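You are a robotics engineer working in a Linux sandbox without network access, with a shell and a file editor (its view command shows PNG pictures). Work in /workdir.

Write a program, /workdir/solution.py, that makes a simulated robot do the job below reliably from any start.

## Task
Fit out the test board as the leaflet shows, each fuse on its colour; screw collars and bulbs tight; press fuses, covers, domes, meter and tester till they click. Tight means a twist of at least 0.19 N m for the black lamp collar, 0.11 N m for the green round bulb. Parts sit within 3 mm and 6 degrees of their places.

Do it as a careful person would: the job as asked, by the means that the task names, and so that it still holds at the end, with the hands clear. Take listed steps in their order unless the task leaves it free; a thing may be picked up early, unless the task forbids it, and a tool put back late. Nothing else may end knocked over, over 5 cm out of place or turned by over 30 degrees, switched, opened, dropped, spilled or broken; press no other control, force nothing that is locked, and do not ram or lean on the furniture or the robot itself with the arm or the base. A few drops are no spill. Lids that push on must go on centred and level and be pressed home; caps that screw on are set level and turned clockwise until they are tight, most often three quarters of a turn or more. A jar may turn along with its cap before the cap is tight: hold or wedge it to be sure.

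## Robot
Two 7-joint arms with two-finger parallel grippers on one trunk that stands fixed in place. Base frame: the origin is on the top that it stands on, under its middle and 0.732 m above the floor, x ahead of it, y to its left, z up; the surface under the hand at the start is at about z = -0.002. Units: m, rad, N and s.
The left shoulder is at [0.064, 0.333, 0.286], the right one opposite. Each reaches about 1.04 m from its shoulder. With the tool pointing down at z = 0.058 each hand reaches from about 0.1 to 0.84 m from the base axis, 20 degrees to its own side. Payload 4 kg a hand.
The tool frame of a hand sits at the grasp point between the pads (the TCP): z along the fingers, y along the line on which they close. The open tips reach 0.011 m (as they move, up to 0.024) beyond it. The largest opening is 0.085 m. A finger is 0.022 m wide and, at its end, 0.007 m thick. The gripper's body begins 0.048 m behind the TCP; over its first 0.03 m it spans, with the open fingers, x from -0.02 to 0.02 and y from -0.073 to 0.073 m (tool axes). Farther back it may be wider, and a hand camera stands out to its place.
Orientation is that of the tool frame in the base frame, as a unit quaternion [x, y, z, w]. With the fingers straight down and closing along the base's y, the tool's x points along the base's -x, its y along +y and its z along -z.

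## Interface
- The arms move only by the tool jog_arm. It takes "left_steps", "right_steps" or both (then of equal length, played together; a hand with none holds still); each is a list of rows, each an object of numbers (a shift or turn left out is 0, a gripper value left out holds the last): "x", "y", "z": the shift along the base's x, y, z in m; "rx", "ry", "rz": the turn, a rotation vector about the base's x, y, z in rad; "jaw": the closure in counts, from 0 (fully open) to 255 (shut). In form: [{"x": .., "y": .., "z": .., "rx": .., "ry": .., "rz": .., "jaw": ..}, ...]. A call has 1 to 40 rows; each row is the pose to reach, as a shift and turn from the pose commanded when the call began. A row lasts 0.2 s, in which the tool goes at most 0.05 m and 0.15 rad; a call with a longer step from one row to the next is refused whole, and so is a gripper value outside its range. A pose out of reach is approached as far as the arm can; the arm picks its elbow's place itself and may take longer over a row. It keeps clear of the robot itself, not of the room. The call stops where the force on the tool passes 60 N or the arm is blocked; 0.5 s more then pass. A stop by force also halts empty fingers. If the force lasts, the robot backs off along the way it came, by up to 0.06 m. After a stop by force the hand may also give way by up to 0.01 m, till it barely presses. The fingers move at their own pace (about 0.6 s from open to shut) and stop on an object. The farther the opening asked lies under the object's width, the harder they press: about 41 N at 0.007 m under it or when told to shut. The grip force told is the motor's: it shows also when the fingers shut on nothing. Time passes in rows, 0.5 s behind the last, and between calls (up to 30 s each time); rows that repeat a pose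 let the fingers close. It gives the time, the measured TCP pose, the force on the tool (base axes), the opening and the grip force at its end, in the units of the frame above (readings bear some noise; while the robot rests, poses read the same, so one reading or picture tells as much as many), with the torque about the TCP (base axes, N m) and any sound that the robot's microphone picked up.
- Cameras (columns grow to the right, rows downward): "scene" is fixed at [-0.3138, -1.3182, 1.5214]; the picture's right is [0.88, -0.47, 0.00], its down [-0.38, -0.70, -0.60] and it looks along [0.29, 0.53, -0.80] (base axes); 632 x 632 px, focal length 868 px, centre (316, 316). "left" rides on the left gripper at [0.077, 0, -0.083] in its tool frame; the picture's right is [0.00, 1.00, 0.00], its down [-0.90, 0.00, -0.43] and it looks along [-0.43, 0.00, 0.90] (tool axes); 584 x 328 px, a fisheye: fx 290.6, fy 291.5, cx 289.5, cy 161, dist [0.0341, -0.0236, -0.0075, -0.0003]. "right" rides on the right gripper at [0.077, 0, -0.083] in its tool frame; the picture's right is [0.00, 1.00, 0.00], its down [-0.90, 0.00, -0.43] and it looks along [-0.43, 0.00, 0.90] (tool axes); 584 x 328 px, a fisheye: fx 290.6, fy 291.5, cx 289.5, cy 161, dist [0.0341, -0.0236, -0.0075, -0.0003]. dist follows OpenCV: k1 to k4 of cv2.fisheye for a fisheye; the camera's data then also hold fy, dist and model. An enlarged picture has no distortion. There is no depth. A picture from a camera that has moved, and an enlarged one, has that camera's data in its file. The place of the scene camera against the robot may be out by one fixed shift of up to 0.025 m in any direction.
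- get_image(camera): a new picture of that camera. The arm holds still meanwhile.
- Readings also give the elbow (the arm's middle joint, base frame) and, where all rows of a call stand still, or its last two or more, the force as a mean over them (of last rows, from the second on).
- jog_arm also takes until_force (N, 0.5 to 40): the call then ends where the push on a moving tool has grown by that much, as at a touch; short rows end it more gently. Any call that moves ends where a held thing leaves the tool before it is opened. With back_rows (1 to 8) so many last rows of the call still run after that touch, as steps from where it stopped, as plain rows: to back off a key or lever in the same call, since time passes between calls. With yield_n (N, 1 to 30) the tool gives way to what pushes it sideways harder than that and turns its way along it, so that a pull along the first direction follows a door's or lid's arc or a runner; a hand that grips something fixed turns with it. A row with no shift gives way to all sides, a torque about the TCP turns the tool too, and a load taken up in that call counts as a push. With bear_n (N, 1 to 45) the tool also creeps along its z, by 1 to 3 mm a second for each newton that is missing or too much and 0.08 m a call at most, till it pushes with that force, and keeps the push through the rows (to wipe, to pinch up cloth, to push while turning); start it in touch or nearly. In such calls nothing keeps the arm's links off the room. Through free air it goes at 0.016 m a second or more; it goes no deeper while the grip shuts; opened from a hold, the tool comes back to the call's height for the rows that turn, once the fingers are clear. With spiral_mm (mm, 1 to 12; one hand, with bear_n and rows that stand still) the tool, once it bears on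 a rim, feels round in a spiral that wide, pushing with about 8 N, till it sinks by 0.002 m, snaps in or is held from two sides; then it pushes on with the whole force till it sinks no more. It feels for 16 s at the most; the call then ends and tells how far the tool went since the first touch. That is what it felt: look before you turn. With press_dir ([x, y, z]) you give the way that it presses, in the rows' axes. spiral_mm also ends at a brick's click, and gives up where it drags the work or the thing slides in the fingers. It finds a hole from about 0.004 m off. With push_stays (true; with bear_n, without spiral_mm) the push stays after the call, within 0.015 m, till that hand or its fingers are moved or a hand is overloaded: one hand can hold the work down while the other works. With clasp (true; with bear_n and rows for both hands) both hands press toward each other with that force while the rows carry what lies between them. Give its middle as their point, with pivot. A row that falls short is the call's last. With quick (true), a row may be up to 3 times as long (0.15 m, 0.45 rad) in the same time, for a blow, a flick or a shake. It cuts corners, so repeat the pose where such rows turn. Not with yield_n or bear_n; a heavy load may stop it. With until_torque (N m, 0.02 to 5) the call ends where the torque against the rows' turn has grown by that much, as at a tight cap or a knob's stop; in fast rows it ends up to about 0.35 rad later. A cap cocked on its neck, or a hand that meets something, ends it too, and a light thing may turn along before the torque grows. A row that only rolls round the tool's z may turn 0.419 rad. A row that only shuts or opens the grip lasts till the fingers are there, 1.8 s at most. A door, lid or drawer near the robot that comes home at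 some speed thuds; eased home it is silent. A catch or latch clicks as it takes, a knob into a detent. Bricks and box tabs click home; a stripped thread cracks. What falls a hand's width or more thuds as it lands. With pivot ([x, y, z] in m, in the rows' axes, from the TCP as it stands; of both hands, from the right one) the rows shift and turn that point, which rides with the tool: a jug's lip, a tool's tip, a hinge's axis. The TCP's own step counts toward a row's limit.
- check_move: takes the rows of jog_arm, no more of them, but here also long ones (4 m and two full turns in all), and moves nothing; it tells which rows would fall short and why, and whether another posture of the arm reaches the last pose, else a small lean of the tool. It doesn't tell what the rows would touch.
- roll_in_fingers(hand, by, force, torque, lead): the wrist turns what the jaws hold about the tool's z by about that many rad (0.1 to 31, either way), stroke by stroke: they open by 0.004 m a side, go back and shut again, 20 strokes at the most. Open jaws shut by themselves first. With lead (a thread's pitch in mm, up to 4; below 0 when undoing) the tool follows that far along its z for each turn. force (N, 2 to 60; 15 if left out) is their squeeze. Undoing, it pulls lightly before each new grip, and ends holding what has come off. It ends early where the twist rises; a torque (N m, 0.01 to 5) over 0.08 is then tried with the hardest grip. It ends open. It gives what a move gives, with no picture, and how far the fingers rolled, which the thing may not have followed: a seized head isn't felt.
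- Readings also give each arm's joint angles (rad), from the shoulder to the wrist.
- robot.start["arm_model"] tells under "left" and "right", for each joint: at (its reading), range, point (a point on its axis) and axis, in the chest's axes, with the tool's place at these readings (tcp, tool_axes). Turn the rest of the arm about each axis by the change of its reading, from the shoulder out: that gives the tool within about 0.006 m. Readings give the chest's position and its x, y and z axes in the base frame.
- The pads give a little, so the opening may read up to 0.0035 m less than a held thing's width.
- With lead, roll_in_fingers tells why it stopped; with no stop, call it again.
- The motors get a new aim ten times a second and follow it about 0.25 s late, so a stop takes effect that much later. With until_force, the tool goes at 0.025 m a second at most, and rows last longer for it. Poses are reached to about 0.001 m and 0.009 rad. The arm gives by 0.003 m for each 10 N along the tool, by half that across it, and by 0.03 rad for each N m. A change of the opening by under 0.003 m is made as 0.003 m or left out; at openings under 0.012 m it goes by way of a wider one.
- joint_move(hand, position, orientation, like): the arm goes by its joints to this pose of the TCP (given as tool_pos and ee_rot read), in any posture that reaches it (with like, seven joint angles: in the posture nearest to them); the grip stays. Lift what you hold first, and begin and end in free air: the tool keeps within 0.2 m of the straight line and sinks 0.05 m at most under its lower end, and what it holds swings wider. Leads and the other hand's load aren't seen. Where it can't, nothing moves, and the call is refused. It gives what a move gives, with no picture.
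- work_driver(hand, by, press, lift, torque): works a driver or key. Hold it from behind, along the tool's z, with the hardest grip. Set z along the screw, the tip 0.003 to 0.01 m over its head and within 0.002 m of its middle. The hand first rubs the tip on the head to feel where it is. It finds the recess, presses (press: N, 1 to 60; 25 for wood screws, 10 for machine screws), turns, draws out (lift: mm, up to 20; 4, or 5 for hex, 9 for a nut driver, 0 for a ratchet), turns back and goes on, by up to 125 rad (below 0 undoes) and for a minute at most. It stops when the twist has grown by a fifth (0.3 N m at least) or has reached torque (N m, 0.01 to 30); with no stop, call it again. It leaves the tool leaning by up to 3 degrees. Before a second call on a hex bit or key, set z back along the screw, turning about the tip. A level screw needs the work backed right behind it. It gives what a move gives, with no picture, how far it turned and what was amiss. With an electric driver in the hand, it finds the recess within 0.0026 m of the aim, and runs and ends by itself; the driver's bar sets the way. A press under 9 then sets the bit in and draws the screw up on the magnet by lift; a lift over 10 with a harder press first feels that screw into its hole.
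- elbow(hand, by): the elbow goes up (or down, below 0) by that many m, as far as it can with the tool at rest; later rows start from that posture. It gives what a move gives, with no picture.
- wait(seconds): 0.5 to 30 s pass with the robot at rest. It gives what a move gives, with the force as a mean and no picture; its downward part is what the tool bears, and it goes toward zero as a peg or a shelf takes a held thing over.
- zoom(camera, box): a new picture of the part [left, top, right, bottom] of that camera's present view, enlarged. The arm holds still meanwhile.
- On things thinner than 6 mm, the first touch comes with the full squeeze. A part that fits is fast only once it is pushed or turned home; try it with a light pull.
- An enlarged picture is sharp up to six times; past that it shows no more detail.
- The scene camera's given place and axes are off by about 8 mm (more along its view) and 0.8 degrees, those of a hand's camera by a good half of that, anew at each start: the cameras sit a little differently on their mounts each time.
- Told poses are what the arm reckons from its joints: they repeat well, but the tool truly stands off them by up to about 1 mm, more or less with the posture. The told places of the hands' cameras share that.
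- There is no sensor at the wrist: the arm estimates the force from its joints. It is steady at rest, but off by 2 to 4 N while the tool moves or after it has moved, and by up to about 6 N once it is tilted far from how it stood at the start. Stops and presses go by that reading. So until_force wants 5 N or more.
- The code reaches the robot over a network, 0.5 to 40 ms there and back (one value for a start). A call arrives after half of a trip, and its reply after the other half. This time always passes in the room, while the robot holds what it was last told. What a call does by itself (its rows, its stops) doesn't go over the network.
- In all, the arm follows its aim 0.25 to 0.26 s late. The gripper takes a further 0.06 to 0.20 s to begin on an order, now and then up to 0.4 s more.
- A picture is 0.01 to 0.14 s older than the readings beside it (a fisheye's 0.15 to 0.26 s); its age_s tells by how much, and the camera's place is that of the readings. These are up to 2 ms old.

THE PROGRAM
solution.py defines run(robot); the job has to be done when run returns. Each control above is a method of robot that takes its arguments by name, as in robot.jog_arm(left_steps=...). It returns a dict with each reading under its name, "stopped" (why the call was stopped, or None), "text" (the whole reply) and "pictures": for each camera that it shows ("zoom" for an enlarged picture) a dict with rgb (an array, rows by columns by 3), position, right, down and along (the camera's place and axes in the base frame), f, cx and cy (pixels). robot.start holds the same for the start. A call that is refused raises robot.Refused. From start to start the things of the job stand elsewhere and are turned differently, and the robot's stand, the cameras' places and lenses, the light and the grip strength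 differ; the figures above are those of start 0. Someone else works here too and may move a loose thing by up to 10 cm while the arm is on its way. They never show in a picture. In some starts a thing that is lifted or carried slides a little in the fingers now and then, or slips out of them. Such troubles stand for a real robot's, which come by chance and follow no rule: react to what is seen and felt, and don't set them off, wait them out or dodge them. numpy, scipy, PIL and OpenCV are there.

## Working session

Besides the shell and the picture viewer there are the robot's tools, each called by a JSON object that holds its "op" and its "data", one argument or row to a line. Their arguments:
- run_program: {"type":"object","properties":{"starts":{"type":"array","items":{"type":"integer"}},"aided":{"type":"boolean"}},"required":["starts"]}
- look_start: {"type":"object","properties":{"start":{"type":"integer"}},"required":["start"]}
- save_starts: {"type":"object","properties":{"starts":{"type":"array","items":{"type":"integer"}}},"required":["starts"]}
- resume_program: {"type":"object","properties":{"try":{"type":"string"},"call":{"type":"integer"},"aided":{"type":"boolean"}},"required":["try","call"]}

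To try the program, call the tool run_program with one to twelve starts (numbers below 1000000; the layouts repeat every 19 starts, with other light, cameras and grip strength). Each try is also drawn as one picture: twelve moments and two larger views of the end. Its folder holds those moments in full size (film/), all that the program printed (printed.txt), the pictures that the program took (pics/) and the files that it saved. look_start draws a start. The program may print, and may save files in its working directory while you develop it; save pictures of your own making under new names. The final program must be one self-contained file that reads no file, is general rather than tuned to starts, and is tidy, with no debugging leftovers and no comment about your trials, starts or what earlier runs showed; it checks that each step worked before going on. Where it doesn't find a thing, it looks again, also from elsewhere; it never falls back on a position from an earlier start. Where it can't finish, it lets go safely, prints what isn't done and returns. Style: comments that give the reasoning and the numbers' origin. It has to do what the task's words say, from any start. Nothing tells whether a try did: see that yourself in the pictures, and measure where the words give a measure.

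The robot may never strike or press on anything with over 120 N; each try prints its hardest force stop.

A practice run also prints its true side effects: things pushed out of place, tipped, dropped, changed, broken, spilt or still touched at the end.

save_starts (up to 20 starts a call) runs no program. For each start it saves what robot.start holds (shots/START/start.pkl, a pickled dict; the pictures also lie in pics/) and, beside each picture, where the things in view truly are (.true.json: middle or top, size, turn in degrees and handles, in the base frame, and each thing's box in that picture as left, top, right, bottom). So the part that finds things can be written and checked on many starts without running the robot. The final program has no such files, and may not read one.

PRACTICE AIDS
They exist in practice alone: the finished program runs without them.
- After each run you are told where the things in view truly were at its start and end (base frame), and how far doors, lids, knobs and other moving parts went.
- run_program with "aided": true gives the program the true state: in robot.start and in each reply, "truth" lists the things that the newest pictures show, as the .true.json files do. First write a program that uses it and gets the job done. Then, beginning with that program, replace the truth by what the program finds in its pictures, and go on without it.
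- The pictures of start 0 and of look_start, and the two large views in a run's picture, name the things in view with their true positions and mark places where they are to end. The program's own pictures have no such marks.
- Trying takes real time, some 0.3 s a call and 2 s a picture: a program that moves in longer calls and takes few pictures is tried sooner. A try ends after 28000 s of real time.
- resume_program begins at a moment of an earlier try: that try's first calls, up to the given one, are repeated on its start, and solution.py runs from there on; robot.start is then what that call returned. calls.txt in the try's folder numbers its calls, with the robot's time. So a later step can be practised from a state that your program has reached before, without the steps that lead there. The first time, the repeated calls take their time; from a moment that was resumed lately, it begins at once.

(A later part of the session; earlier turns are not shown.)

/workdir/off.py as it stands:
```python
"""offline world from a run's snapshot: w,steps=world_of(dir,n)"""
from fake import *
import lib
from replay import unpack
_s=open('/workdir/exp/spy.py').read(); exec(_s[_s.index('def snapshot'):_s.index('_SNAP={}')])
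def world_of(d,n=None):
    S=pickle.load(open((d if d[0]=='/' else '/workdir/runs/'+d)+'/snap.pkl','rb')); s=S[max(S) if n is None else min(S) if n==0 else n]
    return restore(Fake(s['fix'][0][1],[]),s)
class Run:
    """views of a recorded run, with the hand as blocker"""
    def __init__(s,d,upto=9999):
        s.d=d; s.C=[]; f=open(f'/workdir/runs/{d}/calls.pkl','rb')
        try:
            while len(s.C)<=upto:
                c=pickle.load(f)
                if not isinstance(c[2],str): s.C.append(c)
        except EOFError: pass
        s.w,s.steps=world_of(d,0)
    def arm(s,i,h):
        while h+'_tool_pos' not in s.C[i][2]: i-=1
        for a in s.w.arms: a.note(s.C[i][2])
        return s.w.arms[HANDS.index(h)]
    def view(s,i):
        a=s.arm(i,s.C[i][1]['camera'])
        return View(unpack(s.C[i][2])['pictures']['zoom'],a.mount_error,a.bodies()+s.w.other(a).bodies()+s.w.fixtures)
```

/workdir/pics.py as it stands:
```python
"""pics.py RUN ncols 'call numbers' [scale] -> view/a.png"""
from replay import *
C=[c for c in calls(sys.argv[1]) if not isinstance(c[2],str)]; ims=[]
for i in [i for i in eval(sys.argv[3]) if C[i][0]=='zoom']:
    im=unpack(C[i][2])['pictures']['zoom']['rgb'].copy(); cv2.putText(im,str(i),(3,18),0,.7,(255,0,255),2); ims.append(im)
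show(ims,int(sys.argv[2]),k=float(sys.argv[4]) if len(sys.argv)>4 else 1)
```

```bash
cd /workdir; python3 brief.py '032*' | cut -c1-260; grep -n "FOUND tester" runs/032_start174/log.txt | head -5
```

```text
032_start171: H +met79 +dom69 +cov92. +swi81 +swi8 +fus78 +fus88 H +col87 +tes82 +dom92 +bul82 +col85 +hol95 +hol84.. H. +cov0 +fus19 H. +cov0. +bul94*...
#64 yellow fuse L 0 0.81 0.26 to [-52 92.] s63 s64 z7.9 <snap@22>
#86 red fuse L 0 0.88 0.39 to [-52 150.] s11 !red fuse is not where it was H +fus0
#104 red fuse L 0 2.83 0.39 to [-52 150.] s69 z7.19 <snap@22>
#131 blue fuse L 18 3.31 2.24 to [-52 34.].. z6.83 <snap@30>
#160 cover L 0 1.38 0.02 to [-52 34.] !a move was cut short: stopped in row 5 (left hand): held thing left to !NOTE lost cover [ 528.4 -153.6   90.2] H. +cov0............
#181 cover R 9 1.0 0.63 to [-52 150.] z-0.42 !this cover belongs on another fuse
#202 cover R 9 0 0.55 to None. +cov0
#210 cover L 0 0.77 0.25 to [-52 34.] s68 z1.59 <snap@22>
#253 cover L 89 1.28 0.06 to None. +cov0
#425 holder R 0 0.01 0.1 to [ 52 -52.] h63 z-0.93
#443 holder R 36 1.88 1.96 to [ 52 -138.]..... z0.78
#463 collar R 0 0.1 0.16 to [ 52 -52.] z3.55 roll12.479T
#481 collar R 0 0.01 0.16 to [ 52 -138.] z12.5 z3.45 roll12.758T
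#513 bulb R 27 0.52 1.42 to [ 52 -52.] z6.5 roll9.355T
#543 bulb R 63 2.7 3.31 to [ 52 -138.] b67 z6.83 roll9.739T b69 !cpu 104 real 1554
032_start172: H +met81 +cov0 +cov99 +cov98.. +swi78 +swi81 +col87 +fus7 +fus83 H +tes89 +col92 +bul84 +hol93 +hol94 H. +bul0 +fus0..... H. +dom0........ H H........ H H...........
#132 red fuse L 0 0.74 0.15 to [-52 150.]........ z4.78 <snap@22>
#194 cover L 0 0.12 0.13 to [-52 150.] z-0.37 !this cover belongs on another fuse
#257 switch L 0 1.26 0.61 to [ -52 -138.] !a move was cut short: stopped in row 4 (left hand): held thing left to !NOTE lost switch [689.5 168.5  94.6] H. +swi0......
#274 switch L 0 1.04 0.61 to [ -52 -138.] z0.65 H..... H.. H.... +dom8*
#312 dome L 0 0.0 0.36 to [-52 -52.] z1.31 <snap@40> !no dome can be got at H. +dom89* !no dome can be got at H........ +dom86* !no dome can be got at H +dom86* !no dome can be got at H........ +dom73*
#371 dome L 45 3.19 3.03 to [ -52 -138.] !fingers did not close on dome
#385 dome L 54 3.8 3.91 to [ -52 -138.] s54 s62 !fingers did not close on dome
#397 dome L 36 6.64 2.5 to [ -52 -138.]. +dom0.. s44 !dome is not where it was
#493 holder R 0 0.01 0.01 to [ 52 -138.] h65 z3.72 z2.56
#515 collar R 0 0.03 0.17 to [ 52 -52.] z3.46 roll12.409T
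#534 collar R 0 0.02 0.16 to [ 52 -138.] z4.04 roll12.409T
#552 bulb R 63 0.79 3.37 to [ 52 -52.] z6.7 roll9.285T
#586 bulb L 63 4.57 3.36 to [ 52 -138.] REF b69 b69 z20.24 b69 z20.98 b67 z20.65 b68 z20.61 !bulb does not go in
#621 bulb L 63 0 0.72 to None REF REF. +bul0
#634 bulb L 63 0.74 3.36 to [ 52 -138.] REF b67 z6.63 roll9.826T !cpu 256 real 1870
032_start173: H +cov0 +dom83 +cov0 +cov86 +met8 +swi8 +swi79 +fus81 H +tes84 +col85 +bul77 +dom67 +col86 +hol92 +hol94 H. +bul88* +fus0 +fus0
#159 cover L 0 1.8 0.07 to [-52 92.]..... z0.71 <snap@22>
#217 dome L 0 0.02 0.33 to [-52 -52.] z1.27 <snap@40>
#310 holder R 0 0.01 0.01 to [ 52 -52.] h69 z-0.55
#330 holder R 0 0.01 0.01 to [ 52 -138.] h65 !holder has slid too far in fingers
#346 holder R 27 0 1.46 to None. +hol0
#355 holder R 0 0.01 0.01 to [ 52 -138.] h66 b66 z-0.57
#375 collar L 9 1.6 0.62 to [ 52 -52.] b69 z2.76 roll12.252T
#409 collar R 27 2.12 1.72 to [ 52 -138.].. b67 b63 z3.85 b69 roll12.758T
#442 bulb R 63 0.84 3.35 to [ 52 -52.] z6.68 roll9.285T
#477 bulb L 89 1.56 0.64 to None. +bul0
#501 bulb L 45 1.72 2.86 to [ 52 -138.] REF !bulb does not sit in fingers as it should
#517 bulb L 45 0 1.76 to None REF REF REF. +bul0
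#530 bulb L 36 2.18 2.0 to [ 52 -138.] REF b66 b68 z6.8 roll9.442T !cpu 80 real 1452
032_start174: H +met93 +dom92 +cov99 +cov96. +swi79 +swi87 +fus82 +fus82 +fus76.. H +tes85 +dom84 +bul76 +col91 +hol81 +hol91. +col0.. H +cov72* H H. +cov0..... H. +bul0
#82 blue fuse R 9 0.52 0.82 to [-52 34.] !a move was cut short: stopped in row 5 (right hand): held thing left t !NOTE lost blue fuse [ 237.1 -179.1   95.1] H...... +fus0
#135 red fuse R 27 3.43 1.63 to [-52 150.]..... z6.65 <snap@30>
#162 cover R 0 0.15 0.21 to [-52 34.].............. z0.04 !this cover belongs on another fuse
#197 cover R 0 0.01 1.42 to [-52 34.] z-0.51 !this cover belongs on another fuse
#217 cover R 1 0 0.17 to None. +cov0
#285 switch R 0 0.08 0.84 to [ -52 -138.] b67 z0.58
#342 meter R 0 0.33 0.27 to [ 52 135.] z1.01 <snap@22> !no tester can be got at H +tes0 !no tester can be got at H +tes0 !no tester can be got at H +tes0 !no tester can be got at H +tes0 !no tester can be got at H +tes0 !no tester can be got at H. +tes0 !no te
032_start175: H +dom67 +cov97 +col88. +swi74 +fus74 +swi82 +fus72 +fus71 +cov92 H +met87 +tes86 +bul89 +col87 +bul83. +dom0. +hol0. +hol0 H +cov0
#104 blue fuse R 0 1.13 0.31 to [-52 34.] !a move was cut short: stopped in row 4 (right hand): held thing left t !NOTE lost blue fuse [207.7 212.1  96 ] H...... +fus0
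#129 blue fuse L 9 3.76 0.58 to [-52 34.].. z5.54 <snap@30>
#155 cover L 0 0.03 0.25 to [-52 34.] z0.06 !this cover belongs on another fuse
#184 cover L 0 1.15 0.02 to [-52 34.] z-0.74 !this cover belongs on another fuse
#278 dome L 0 0.01 0.34 to [-52 -52.] z1.16 <snap@40>
#329 meter R 0 0.09 0.17 to [ 52 135.] z16.5 z15.25 z15.22 z14.78 !meter does not go in
#363 meter R 0 0.08 0.07 to [ 52 135.] z-0.23 <snap@40>
#413 holder R 0 0.71 0.1 to [ 52 -52.] h67 z-0.43
#452 collar R 0 0.02 0.17 to [ 52 -52.] z3.55 roll12.322T
#471 collar R 0 0.01 0.17 to [ 52 -138.] b69 z3.89 roll12.322T
#489 bulb R 63 4.18 3.38 to [ 52 -52.] REF z6.99 roll9.634T
#524 bulb L 76 1.3 0.12 to None. +bul0
#547 bulb L 36 2.17 2.21 to [ 52 -138.]..... b65 z7.17 roll9.425T !cpu 78 real 1506
032_start176: H +cov96 +dom82 +cov99. +swi83 +fus78. H +bul77 +dom88 +bul72 +tes84 +col9 +hol92 +col82 +hol91 H +cov98 +swi77 +fus0 +fus0........ +met94*
#124 cover L 0 0.12 0.23 to [-52 34.] z-0.19 !this cover belongs on another fuse
#143 cover L 0 0 0.23 to [-52 92.] z0.29 !this cover belongs on another fuse
#199 switch L 9 0.58 1.33 to [-52 -52.]. +met0 z0.87
#244 dome L 9 1.18 1.12 to [-52 -52.]..... z3.78 <snap@30>
#306 meter R 54 1.78 2.83 to None s46 !meter is not where it was
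#351 holder R 0 0.01 0.06 to [ 52 -52.] h67 z-0.65
#368 holder R 0 0.01 0.14 to [ 52 -138.] h66 z-0.55
#385 collar R 0 0.39 0.16 to [ 52 -52.] z2.86 roll12.497T
#405 collar R 9 0.48 0.67 to [ 52 -138.] z3.83 roll12.497T
#433 bulb R 45 1.83 2.39 to [ 52 -52.] REF b69 b68 z6.99 roll9.809T
#465 bulb R 45 4.92 2.39 to [ 52 -138.] REF h53 !bulb does not sit in fingers as it should
#480 bulb R 45 0 1.76 to None REF REF h55. +bul0
#492 bulb R 63 0.85 3.31 to [ 52 -138.] REF REF z5.96 roll9.355T !cpu 107 real 1467
032_start177: H +met88 +cov99 +dom65 +cov99 +cov99 +swi91 +swi91 +fus8 +fus76 +fus79 H +tes87 +dom81. +bul0. +bul0. +hol0. +hol0. +col0. +col0
#76 yellow fuse R 0 0.06 0.31 to [-52 92.] s7 !yellow fuse is not where it was H......... +fus0...
#92 yellow fuse L 0 1.07 0.38 to [-52 92.]........ z7.15 <snap@22>
#113 red fuse L 18 3.4 1.11 to [-52 150.].. z6.52 <snap@30>
#139 cover L 0 0.11 0.24 to [-52 34.] z-0.35 !this cover belongs on another fuse
#167 cover L 0 1.15 0.03 to [-52 34.] z-0.57 !this cover belongs on another fuse
#195 cover R 0 1.76 0.12 to [-52 34.]........ z0.83 <snap@22>
#224 switch R 0 0.03 0.71 to [-52 -52.] !a move was cut short: stopped in row 5 (right hand): held thing left t !NOTE lost switch [247.8  16.2  97.4] H.... +swi0......
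#274 dome L 0 0.73 0.33 to [-52 -52.] z2.03 <snap@40>
#304 dome R 18 1.66 1.35 to [ -52 -138.] z1.58 <snap@40>
#409 collar R 0 0.0 0.16 to [ 52 -52.] z3.18 roll12.706T
#427 collar R 0 0.19 0.17 to [ 52 -138.] z3.84 roll12.147T
#445 bulb R 27 3.11 1.6 to [ 52 -52.]........ z7.39 roll9.46T
#482 bulb R 45 3.26 2.4 to [ 52 -138.] REF z0.91 roll9.111T !cpu 86 real 1379
032_start178: H +col86 +cov98 +met0 +cov0 +dom67 +cov99. +swi76 +swi83 +fus81 +fus76 +fus82 H +tes84 +dom92. +bul0. +bul0. +hol0. +col0.. H............................ H H. +hol0
#154 cover R 0 0.16 0.16 to [-52 92.] z-0.1 !this cover belongs on another fuse
#182 cover L 0 0.76 0.25 to [-52 34.] z0.17 !this cover belongs on another fuse
#232 switch R 0 0.71 0.67 to [ -52 -138.].. z0.38
#263 switch R 9 0.6 1.19 to [-52 -52.].. z-0.02
#324 meter R 0 0.13 0.18 to [ 52 135.] z1.05 <snap@40>
#389 holder R 27 1.42 1.5 to [ 52 -138.] b62 z0.21
#406 collar R 0 0.07 0.17 to [ 52 -52.] z13.24 z12.56 z3.6 roll12.322T
#430 collar R 0 0.01 0.17 to [ 52 -138.] z4.59 roll12.305T
#448 bulb R 63 0.76 3.39 to [ 52 -52.] z7.11 b69 b68 roll9.809T
#482 bulb R 78 3.5 0.36 to None. +bul0
#499 bulb R 63 0.82 3.35 to [ 52 -138.] REF b63 b55 z7.04 roll9.46T !cpu 110 real 1452
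032_start179: H +met92 +dom89 +bul81 +cov98 +cov99 +cov99 +swi89 +swi84 +fus77.. H +col89 +dom78 +bul81 +col85 +hol92 +hol93. +tes73* H +fus0 +fus0
#81 red fuse R 0 0.23 0.33 to [-52 150.]........ z7.74 <snap@22>
#120 cover R 0 0.01 0.17 to [-52 92.] z0.14 !this cover belongs on another fuse
#139 cover R 0 0 0.24 to [-52 150.] z-0.34 !this cover belongs on another fuse
#232 dome L 0 0.71 0.49 to [-52 -52.] z2.01 <snap@40> !a move was cut short: stopped in row 2 (left hand): held thing left to
#327 holder R 0 0.73 0.0 to [ 52 -138.] b66 z-0.11
#367 collar R 0 0.04 0.16 to [ 52 -52.] z3.41 roll12.322T
#385 collar R 0 0.0 0.16 to [ 52 -138.] z4.06 roll12.584T
#403 bulb R 63 3.31 4.18 to [ 52 -52.] h67 !bulb does not sit in fingers as it should
#420 bulb R 63 0 4.17 to [ 52 -138.] !bulb does not sit in fingers as it should
#423 bulb R 63 0 0.77 to None....... +bul0...
#436 bulb R 36 2.19 1.92 to [ 52 -52.]........... b68 b65 z6.44 roll9.634T
#471 bulb R 102 1.31 1.41 to None.......... +bul0......
#494 bulb R 63 0.83 3.31 to [ 52 -138.] z6.96 roll9.285T !cpu 81 real 1380
032_start180: H +met81 +dom84 +cov83 +cov94 +cov0 +swi8 +swi83 +fus84 +fus86 H +col86 +col85 +bul83 +tes83 +bul78. +hol0. +hol0 H +fus0.. +dom72*
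#65 blue fuse L 0 0.03 0.22 to [-52 34.]........ z3.78 <snap@22>
#136 cover R 0 0.02 0.22 to [-52 34.] z-0.3 !this cover belongs on another fuse
#156 cover R 0 0 0.22 to [-52 92.] z-0.36 !this cover belongs on another fuse
#232 switch L 0 0.71 0.65 to [ -52 -138.].............. z0.42
#285 dome R 63 2.95 5.09 to [ -52 -138.]. +dom0..... s30 !dome is not where it was
#341 tester R 27 1.68 1.47 to [52 50.] b69 z9.42 <snap@22>
#383 holder R 0 0.37 0.01 to [ 52 -138.] h68 b69 z-0.02
#401 collar R 0 0.02 0.17 to [ 52 -52.] z3.29 roll12.409T
#420 collar R 0 0.47 0.17 to [ 52 -138.] z3.61 roll12.758T
#441 bulb R 45 1.71 2.41 to [ 52 -52.]................. REF z19.66 z20.97 z20.31 z19.85 !bulb does not go in
#478 bulb R 44 0 2.34 to [ 52 -138.] z19.01 z6.84 b66 roll9.739T
#502 bulb R 76 3.5 0.17 to None. +bul0
#521 bulb R 54 1.32 2.89 to [ 52 -52.] z6.1 roll9.285T !cpu 83 real 1425
032_start181: H +met91 +cov93 +dom88 +cov98 +cov99. +swi82 +fus82 H +tes86 +col9 +dom96 +bul84 +bul83 +hol89 +hol92 H +swi79 +fus0 +fus0 H. +col0
#87 yellow fuse R 27 2.33 2.11 to [-52 92.]..... z10.4 z8.01 <snap@22>
#115 blue fuse R 45 4.68 3.21 to [-52 34.]..... z7 <snap@30>
#143 cover L 0 0.86 0.23 to [-52 150.] s14 !cover is not where it was H +cov0.........
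#159 cover L 0 0.1 0.23 to [-52 150.] z-0.19 !this cover belongs on another fuse
#178 cover L 0 0 0.63 to [-52 92.] z-0.14 !this cover belongs on another fuse
#188 cover L 0 0 0.08 to None.... +cov0......
#235 cover L 18 2.12 1.23 to [-52 34.].. z0.5 <snap@22>
#301 dome R 0 0.01 0.33 to [ -52 -138.].. z1.81 <snap@22>
#342 meter R 0 0.13 0.21 to [ 52 135.] z15 z15.12 z15.38 z15.48 !meter does not go in
#368 meter R 1 0 0.1 to None. +met0
#376 meter R 0 0.06 0.21 to [ 52 135.] z14.77 z15.5 z16.01 z0.77 <snap@32>
#424 holder R 0 0.01 0.01 to [ 52 -52.] h67 z-1.02
#442 holder R 0 0.01 0.0 to [ 52 -138.] h68 z0.19
#459 collar R 0 0.01 0.16 to [ 52 -52.] z3.21 roll12.427T
#477 collar R 0 0.02 0.16 to [ 52 -138.] z4.05 roll12.147T b68
#495 bulb R 63 0.76 3.4 to [ 52 -52.] REF z7.07 roll9.477T
#530 bulb R 76 2.37 0.2 to None. +bul0
#548 bulb R 63 0.86 3.34 to [ 52 -138.] REF b65 z7.1 roll10.35T !cpu 88 real 1510
032_start182: H +met88 +dom81 +cov97 +cov93. +swi81 +fus75 +swi94 +fus85. H +tes89 +bul84 +col89 +dom66 +bul76 +hol8 +hol9. +col0 H. +cov0 +fus0
#134 cover R 0 0.05 0.19 to [-52 34.] !GONE cover [307.23 239.59  11.44]. +cov0 !cover has been moved
#138 cover R 0 0.1 0.19 to [-52 34.] z-0.05 !this cover belongs on another fuse
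#157 cover R 0 0 0.25 to [-52 92.] z-0.27 !this cover belongs on another fuse
#176 cover R 0 0.07 0.19 to [-52 34.] z-0.22 !this cover belongs on another fuse
#222 switch R 0 0.02 0.66 to [-52 -52.] h69 z0.88
#305 meter R 0 0.06 0.25 to [ 52 135.] !a move was cut short: stopped (right hand): held thing left tool; comm !NOTE lost meter [454.9 -39.3 114 ] H. +met92*
#338 tester R 9 0.03 0.52 to [52 50.] z17.89 z4.3 <snap@22>
#360 holder R 0 0.05 0.11 to [ 52 -52.] h69 z-0.72
#377 holder R 0 0.44 0.2 to [ 52 -138.] h69 h69 z-1.65
#394 collar R 0 0.01 0.17 to [ 52 -52.] z3.27 roll12.409T
#412 collar R 9 0.48 0.66 to [ 52 -138.] b69 z2.98 b68 roll12.758T
#440 bulb R 63 0.97 3.3 to [ 52 -138.] REF REF z6.35 b68 b68 roll9.634T
#475 bulb R 141 6.02 3.37 to None. +bul0
#497 bulb R 54 1.25 2.94 to [ 52 -52.] z6.52 roll9.634T !cpu 77 real 1413
98:FOUND tester [ 320.75 -985.32   18.29] 9 False
618:FOUND tester [ 319.96 -986.21   18.43] 9 False
628:FOUND tester [ 320.45 -986.09   18.42] 9 False
638:FOUND tester [ 320.39 -986.16   18.41] 9 False
648:FOUND tester [ 320.16 -985.88   18.41] 9 False
```

View /workdir/runs/032_start174/film.png

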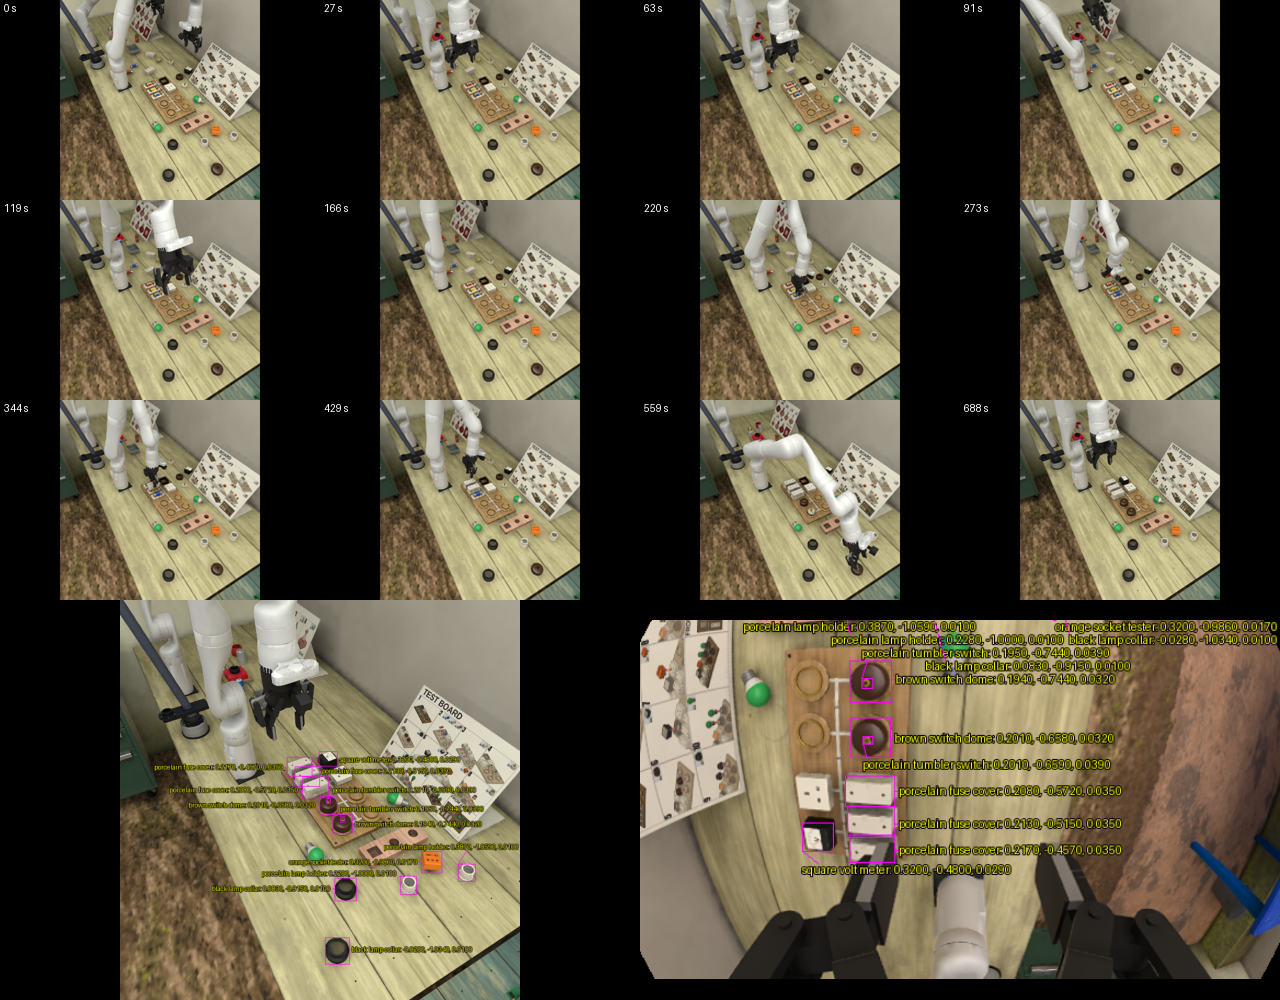

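```bash
cd /workdir && cat src/30_body.py src/60_moves.py
```

```text
# ----------------------------------------------------------------------------
# The robot's body: its arms' kinematics and the room that it takes up
# ----------------------------------------------------------------------------

# From robot.start["arm_model"] turned back to zero: ball shoulder, hinged elbow, ball wrist.
SHOULDER = {"left": np.array([0.06, 0.33, 0.286]), "right": np.array([0.06, -0.33, 0.286])}
UPPER_ARM, FOREARM, WRIST_TO_TCP = 0.4208, 0.3144, 0.3095
JOINT_SIGN = {"left": np.array([-1, 1, 1, 1, 1, 1, 1]), "right": np.array([1, 1, -1, 1, -1, 1, -1])}
JOINT_LIMIT = np.array([3.054, 2.199, 3.054, 2.530, 3.054, 2.042, 3.054])
WRIST_RANGE = (0.252, 0.726)  # the elbow's range gives 0.243 to 0.735; the rest is left for corrections

# The hand camera's data and the largest opening, from the robot's description.
CAMERA = frame((0.077, 0, -0.083), np.array([(0, 1, 0), (-0.9024, 0, -0.4308), (-0.4308, 0, 0.9024)]).T)
CAMERA_LEAN = np.arcsin(0.4308)
FULLY_OPEN = 0.085


def pointing(yaw, lean=0.0):
    """A tool orientation: fingers down, then leant about their closing line (camera side up), then turned."""
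    return turn(z=yaw) @ turn(y=np.pi + lean)


def zyz_angles(axes):
    """Both sets of z-y-z angles for a stack of rotation matrices."""
    a = np.arctan2(axes[:, 1, 2], axes[:, 0, 2])
    b = np.arccos(np.clip(axes[:, 2, 2], -1, 1))
    c = np.arctan2(axes[:, 2, 1], -axes[:, 2, 0])
    return np.c_[a, b, c], wrap(np.c_[a + np.pi, -b, c + np.pi])


def posture(hand, pose, near=None):
    """Joint angles for a tool pose and how awkward they are; (None, inf) if it is out of reach.

    A high elbow is preferred, as it stays clear of everything, and so are joints far from their ends.
    """
    wrist = pose[:3, 3] - WRIST_TO_TCP * pose[:3, 2] - SHOULDER[hand]
    length = np.linalg.norm(wrist)
    if not WRIST_RANGE[0] < length < WRIST_RANGE[1]:
        return None, np.inf
    line = wrist / length
    above = unit(UP - line * line[2])
    along = (UPPER_ARM ** 2 - FOREARM ** 2 + length ** 2) / (2 * length)
    swivel = np.arange(-60, 61, 6)[:, None] * DEG
    elbow = along * line + np.sqrt(UPPER_ARM ** 2 - along ** 2) * (
        np.cos(swivel) * above + np.sin(swivel) * np.cross(line, above))
    upper, fore = elbow / UPPER_ARM, (wrist - elbow) / FOREARM
    hinge = unit(np.cross(upper, fore))
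    shoulders = zyz_angles(np.stack([np.cross(hinge, upper), hinge, upper], 2))
    wrists = zyz_angles(np.stack([np.cross(hinge, fore), hinge, fore], 1) @ (pose[:3, :3] * (-1, -1, 1)))
    bend = np.arccos(np.sum(upper * fore, 1))
    joints = np.vstack([np.c_[s, bend, w] for s in shoulders for w in wrists]) * JOINT_SIGN[hand]
    room = np.delete(JOINT_LIMIT - np.abs(joints), 3, 1)
    cost = np.tile(np.abs(swivel[:, 0]), 4) + 3 * np.maximum(0.6 - room, 0).sum(1) + 0.2 * np.abs(joints[:, 2])
    cost[room.min(1) < 0.1] = np.inf
    best = np.argmin(cost if near is None else cost + 0.15 * np.abs(joints - near).sum(1))
    return (joints[best], cost[best]) if np.isfinite(cost[best]) else (None, np.inf)


def arm_frames(hand, joints):
    """Poses of the elbow, the wrist and the tool."""
    q = joints * JOINT_SIGN[hand]
    elbow = frame(SHOULDER[hand]) @ turn(z=q[0]) @ turn(y=q[1]) @ shift(z=UPPER_ARM)
    wrist = elbow @ turn(z=q[2]) @ turn(y=q[3]) @ shift(z=FOREARM)
    return elbow, wrist, wrist @ turn(z=q[4]) @ turn(y=q[5]) @ shift(z=WRIST_TO_TCP) @ turn(z=q[6] + np.pi)


LINKS = [Shape([(lathe([(55, -50), (55, length / MM + 50)], sides=12), "any")], 15) for length in (UPPER_ARM, FOREARM)]


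def links(hand, joints):
    """The upper arm and the forearm."""
    elbow, wrist, _ = arm_frames(hand, joints)
    return [Body(LINKS[0], elbow @ shift(z=-UPPER_ARM)), Body(LINKS[1], wrist @ shift(z=-FOREARM))]


def tip_reach(opening):
    """How far the finger tips stand beyond the TCP: they swing on 57 mm links from 10.5 mm when open."""
    return (np.sqrt(57.15 ** 2 - (opening / MM / 2 - 5) ** 2) - 32.5) * MM


def hand_solids(opening):
    """The hand's outline in the tool frame (mm), measured in side views of it."""
    y, tip = opening / MM / 2, tip_reach(opening) / MM
    solids = [block((-20, 20), (-44, 44), (-100, -48)),                         # palm
              lathe([(38, -98), (38, -262), (50, -290), (50, -350)], sides=16),  # body and wrist
              block((-53, -30), (-22, 22), (-121, -82)),                        # box on its back
              np.vstack([block((70, 94), (-13, 13), (-114, -80)), block((94, 105), (-13, 13), (-114, -100))]),
              block((36, 75), (-6, 6), (-127, -102)),                           # the camera and its stalk
              np.vstack([block((30, 83), (-48, 48), (-163, -140)), lathe([(38, -195)], sides=8)])]  # wrist housing
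    pad = [(x, y + t, tip - z) for t in (0, 6.6) for w, z in ((11, 37.5), (11, 3), (8, 0)) for x in (-w, w)]
    back = [(x, y + t, tip - z) for x in (-8, 8) for t, z in ((6, 1), (9, 1), (14, 9), (14, 38), (6, 38))]
    outer_link = [(x, a, z) for x in (-12, 12) for a, z in (
        (y + 1, tip - 38), (y + 15, tip - 38), (y + 33, tip - 45), (y + 33, tip - 55), (68, -80), (66, -95), (9, -80))]
    inner_link = [(x, a + t, z) for w, a, z in ((14, y + 1, tip - 38), (19.5, y / 2 + 3, -55), (19.5, 6, -80))
                  for x in (-w, w) for t in (0, 14)]
    return solids + [np.array(part) * (1, side, 1) for part in (pad, back, outer_link, inner_link) for side in (-1, 1)]


@functools.cache
def hand_shape(opening_mm):
    return Shape([(s, "any") for s in hand_solids(opening_mm * MM)], 7)


@functools.cache
def hand_points(opening_mm):
    """Points all over the fingers, which pass things by a millimetre or two, and sparser ones over the rest."""
    solids = [(s, "any") for s in hand_solids(opening_mm * MM)]
    fingers, rest = Shape(solids[6:10], 4), Shape(solids[:6] + solids[10:], 9)
    return (np.vstack([fingers.outline, fingers.edge, fingers.spot]),
            np.vstack([rest.outline, rest.edge[rest.sharp], rest.spot]))


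def stand_shape():
    """What stands on the bench for good: the arms' feet and the camera mast between them (base frame)."""
    solids = [lathe([(52, -10), (52, 60), (40, 105)], sides=16), block((-112, 76), (-30, 30), (98, 116)),
              carry(shift(z=116) @ turn(y=-13.8 * DEG), block(span(0, 38), span(0, 38), (0, 660))),
              block((-190, -70), (-60, 60), (720, 900))]
    for x, y, _ in np.array(list(SHOULDER.values())) / MM:
        solids += [block(span(x, 108), span(y, 108), (-10, 3)), block((x - 58, x), span(y, 56), (0, 150)),
                   lathe([(48, 0), (48, 170)], x, y, 16), lathe([(48, 170), (64, 230), (64, 340)], x, y, 16)]
    return Shape([(s, "any") for s in solids], 10)



# ----------------------------------------------------------------------------
# Getting about
# ----------------------------------------------------------------------------

OVERVIEW = 0.55  # from this height one picture takes in half of the work area


def draw_in(arm):
    """Bring a hand up and toward its shoulder, as it may start close to the wall or the leaflet."""
    outward = unit((arm.pose[:3, 3] - SHOULDER[arm.hand]) * (1, 1, 0))
    arm.line(frame(SHOULDER[arm.hand] + 0.33 * outward + 0.12 * UP, arm.pose[:3, :3]))


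def stages(hand, start, end):
    """Postures that cut a swing into legs which joint_move takes as they are, by half its limits."""
    path = np.array([arm_frames(hand, joints)[2][:3, 3] for joints in np.linspace(start, end, 9)])
    bulge = np.linalg.norm(path - np.linspace(path[0], path[-1], 9), axis=1).max()
    if bulge < 0.1 and path[:, 2].min() > path[[0, -1], 2].min() - 0.025:
        return [end]
    return stages(hand, start, (start + end) / 2) + stages(hand, (start + end) / 2, end)


def swing_to(world, arm, joints, pose):
    way = world.route(arm, joints)
    vias = sum((stages(arm.hand, *leg) for leg in zip(way, way[1:])), [])
    for via, following in zip(vias, vias[1:]):
        arm.swing(via)
        if np.abs(arm.joints - via).max() > 0.3 and world.way_room(arm, arm.joints, following) <= 0:
            raise Setback("the arm has taken another posture than planned")
    arm.swing(joints, pose)


def park(world, arm):
    if not arm.parked:
        swing_to(world, arm, arm.park_joints, arm.park_pose)


def travel(world, arm, joints, pose):
    park(world, world.other(arm))
    swing_to(world, arm, joints, pose)


def go_look(world, arm, target, distance, lean=CAMERA_LEAN, swivel=0.0):
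    """Aim a hand's camera at a point from about this distance, tool lean and turn about the vertical."""
    outward = np.arctan2(*(target - SHOULDER[arm.hand])[1::-1])
    options = []
    for more_lean, more_swivel, stretch in itertools.product(
            np.arange(-30, 76, 15) * DEG, np.arange(-180, 180, 30) * DEG, (1, 1.3, 1.7)):
        pose = pointing(outward + np.pi + swivel + more_swivel, lean + more_lean)
        pose[:3, 3] = target - carry(pose @ CAMERA, (0, 0, distance * stretch))
        joints, cost = posture(arm.hand, pose, arm.joints)
        if joints is not None:
            options.append((cost + 2 * abs(more_lean) + abs(more_swivel) + 2 * stretch, joints, pose))
    for _, joints, pose in sorted(options, key=lambda option: option[0]):
        eye, spot = carry(pose, CAMERA[:3, 3]), target[None] + 0.02 * UP
        hidden = any(body.hides(spot, eye)[0] for body in world.fixtures if body is not world.board)
        if not hidden and world.way_room(arm, joints, joints) > 20 * MM:
            return travel(world, arm, joints, pose)
    raise Setback("no place to look from")


def look_at(world, target, distance, swivel):
    """Look down on a point with the arm that gets there more easily, and return that arm."""
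    first, second = sorted(world.arms, key=lambda arm: np.linalg.norm(target - SHOULDER[arm.hand]) + 0.1 * arm.parked)
    with suppress(Setback):
        go_look(world, first, target, distance, swivel=swivel)
        return first
    go_look(world, second, target, distance, swivel=swivel)
    return second
```

```bash
cd /workdir && cat exp/why.py; sed -n 605,640p runs/032_start174/log.txt | cut -c1-160; python3 pics.py 032_start174 3 "list(range(362,372))" 0.8; grep -n -A14 "def tester_solids" src/15_things.py
```

```text
import sys; sys.path.insert(0,'/workdir')
from off import *
def name(w,b): return b.kind.name if isinstance(b,Part) else {id(BOARD):'board',id(RACK):'rack',id(LEAFLET):'leaflet',id(WALL):'wall',id(OTHER_WORK):'other'}.get(id(b.shape),'stand')
def why(w,p,pose,holds=None):
    C=Counter()
    for hold,a in itertools.product(holds or p.kind.holds,w.arms):
        for q in p.kind.alike(pose):
            T=q@hold.pose; slant=3*np.arccos(np.clip(-T[2,2],-1,1))+6*abs(T[2,1])
            if slant>5.5 or T[2,2]>-.3: continue
            j=posture(a.hand,raised(T,HOVER))[0]; k=posture(a.hand,T,j)[0]; h=a.hand[0]
            if j is None or k is None: C[h+' ik']+=1; continue
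            if np.abs(j-k)[4:].max()>.8: C[h+' jump']+=1; continue
            for z in (0,1,2,3):
                U=raised(T,HOVER*z/3)
                if w.cramp(U,hold,p)==np.inf:
                    F,R=[carry(U,x) for x in hand_points(round(hold.opening/MM))]
                    C[h+' z%d '%z+('bench' if F[:,2].min()<w.bench+MM or R[:,2].min()<w.bench+6*MM else '+'.join(name(w,b) for b in w.fixtures+w.parts if b is not p and (b.distance(F,MM)<MM or b.distance(R,6*MM)<6*MM)))]+=1; break
            else: C[h+(' OK' if w.can_come_down(Reach(0,a,hold,q,j),k,p) else ' forearm')]+=1
    return dict(C.most_common(7))
if __name__=='__main__':
  for d in sys.argv[1:]:
    w,steps=world_of(d); seats=[s for s in next(st for st in steps if not all(s.done for s in st)) if not s.done]
    for p in w.loose():
        if p.kind in [s.kind for s in seats]: print(d,p.kind.name,p.middle,'board',carry(inverse(w.board.pose),p.middle)*1e3,'tilt',round(angle_between(p.pose[:3,2],UP)/DEG),p.askew,len(reaches(w,p,p.pose)),why(w,p,p.pose))
  #362 617.7 jog_arm r {'rows': 2, 'dz': 0.0} [ 319.6 -480.5   55.6] F [-0.3, -0.8, 0.5] Tz 0.15 w 60.0 0.0 
  #363 619.2 jog_arm r {'rows': 5, 'dz': 70.0} [ 319.4 -480.4  123.9] F [-0.9, -0.7, -1.0] Tz -0.02 w 60.0 0.1 
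CHECKPOINT 363 cpu 78 real 858
SETBACK no tester can be got at
CHECKPOINT 363 cpu 79 real 859
hunt 0 [  92. -373.    0.] ['tester']
  #364 623.2 joint_move r {} [ 415.3 -745.8  259.7] F [0.9, -1.1, 1.1] Tz 0.18 w 60.0 0.1 
  #365 626.8 joint_move r {} [ 309.3 -958.5  438.6] F [1.0, -1.1, -0.4] Tz 0.22 w 60.0 0.0 
  #366 zoom r
  #367 zoom r
  identify 0 tester 0.86 [ 318.47 -985.77   14.72]
  identify 1 tester 0.65 [ 318.47 -985.77   14.72]
  identify 2 None 0.0 [ 318.47 -985.77   14.72]
FOUND tester [ 319.96 -986.21   18.43] 9 False
SETBACK no tester can be got at
CHECKPOINT 367 cpu 81 real 869
hunt 0 [  88. -373.    0.] ['tester']
  #368 629.7 joint_move r {} [ 305.6 -958.   438.6] F [0.9, -1.0, 0.5] Tz 0.22 w 60.0 0.0 
  #369 zoom r
  #370 zoom r
  identify 0 tester 0.87 [ 322.52 -982.17   14.72]
  identify 1 tester 0.68 [ 322.52 -982.17   14.72]
  identify 2 None 0.0 [ 322.52 -982.17   14.72]
FOUND tester [ 320.45 -986.09   18.42] 9 False
SETBACK no tester can be got at
CHECKPOINT 370 cpu 83 real 876
hunt 0 [  92. -373.    0.] ['tester']
  #371 632.6 joint_move r {} [ 309.3 -958.4  438.7] F [0.1, -0.1, -0.1] Tz 0.2 w 60.0 0.0 
  #372 zoom r
  #373 zoom r
  identify 0 tester 0.86 [ 322.63 -982.19   14.72]
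  identify 1 tester 0.65 [ 322.63 -982.19   14.72]
  identify 2 None 0.0 [ 322.63 -982.19   14.72]
FOUND tester [ 320.39 -986.16   18.41] 9 False
SETBACK no tester can be got at
CHECKPOINT 373 cpu 85 real 883
72:def tester_solids():
73-    solids = [(block(span(0, 46), span(0, 45), (20, 46), 3.5), "orange"),
74-              (block(span(11, 8), span(0, 4), (0, 20)), "any")]
75-    for side in (-1, 1):
76-        solids.append((block(span(-11, 4), span(11 * side, 6.4), (3.2, 20)), "any"))
77-    return solids + [(lathe([(3.9, 46.2)], 10, y), "red") for y in (-11, 0, 11)]
78-
79-
80-def holder_solids():
81-    return [(lathe([(20, 0), (20, 4)]), "white"), (lathe([(17.25, 3), (17.25, 28.6)]), "white"),
82-            (lathe([(13.7, 28.6)]), "any"), (lathe([(17.25, 29.9)]), "any")]
83-
84-
85-def collar_solids():
86-    return [(lathe([(28.5, 0), (28.5, 12), (22, 15.5)]), "dark"), (lathe([(25.5, 0)]), "any"),
```

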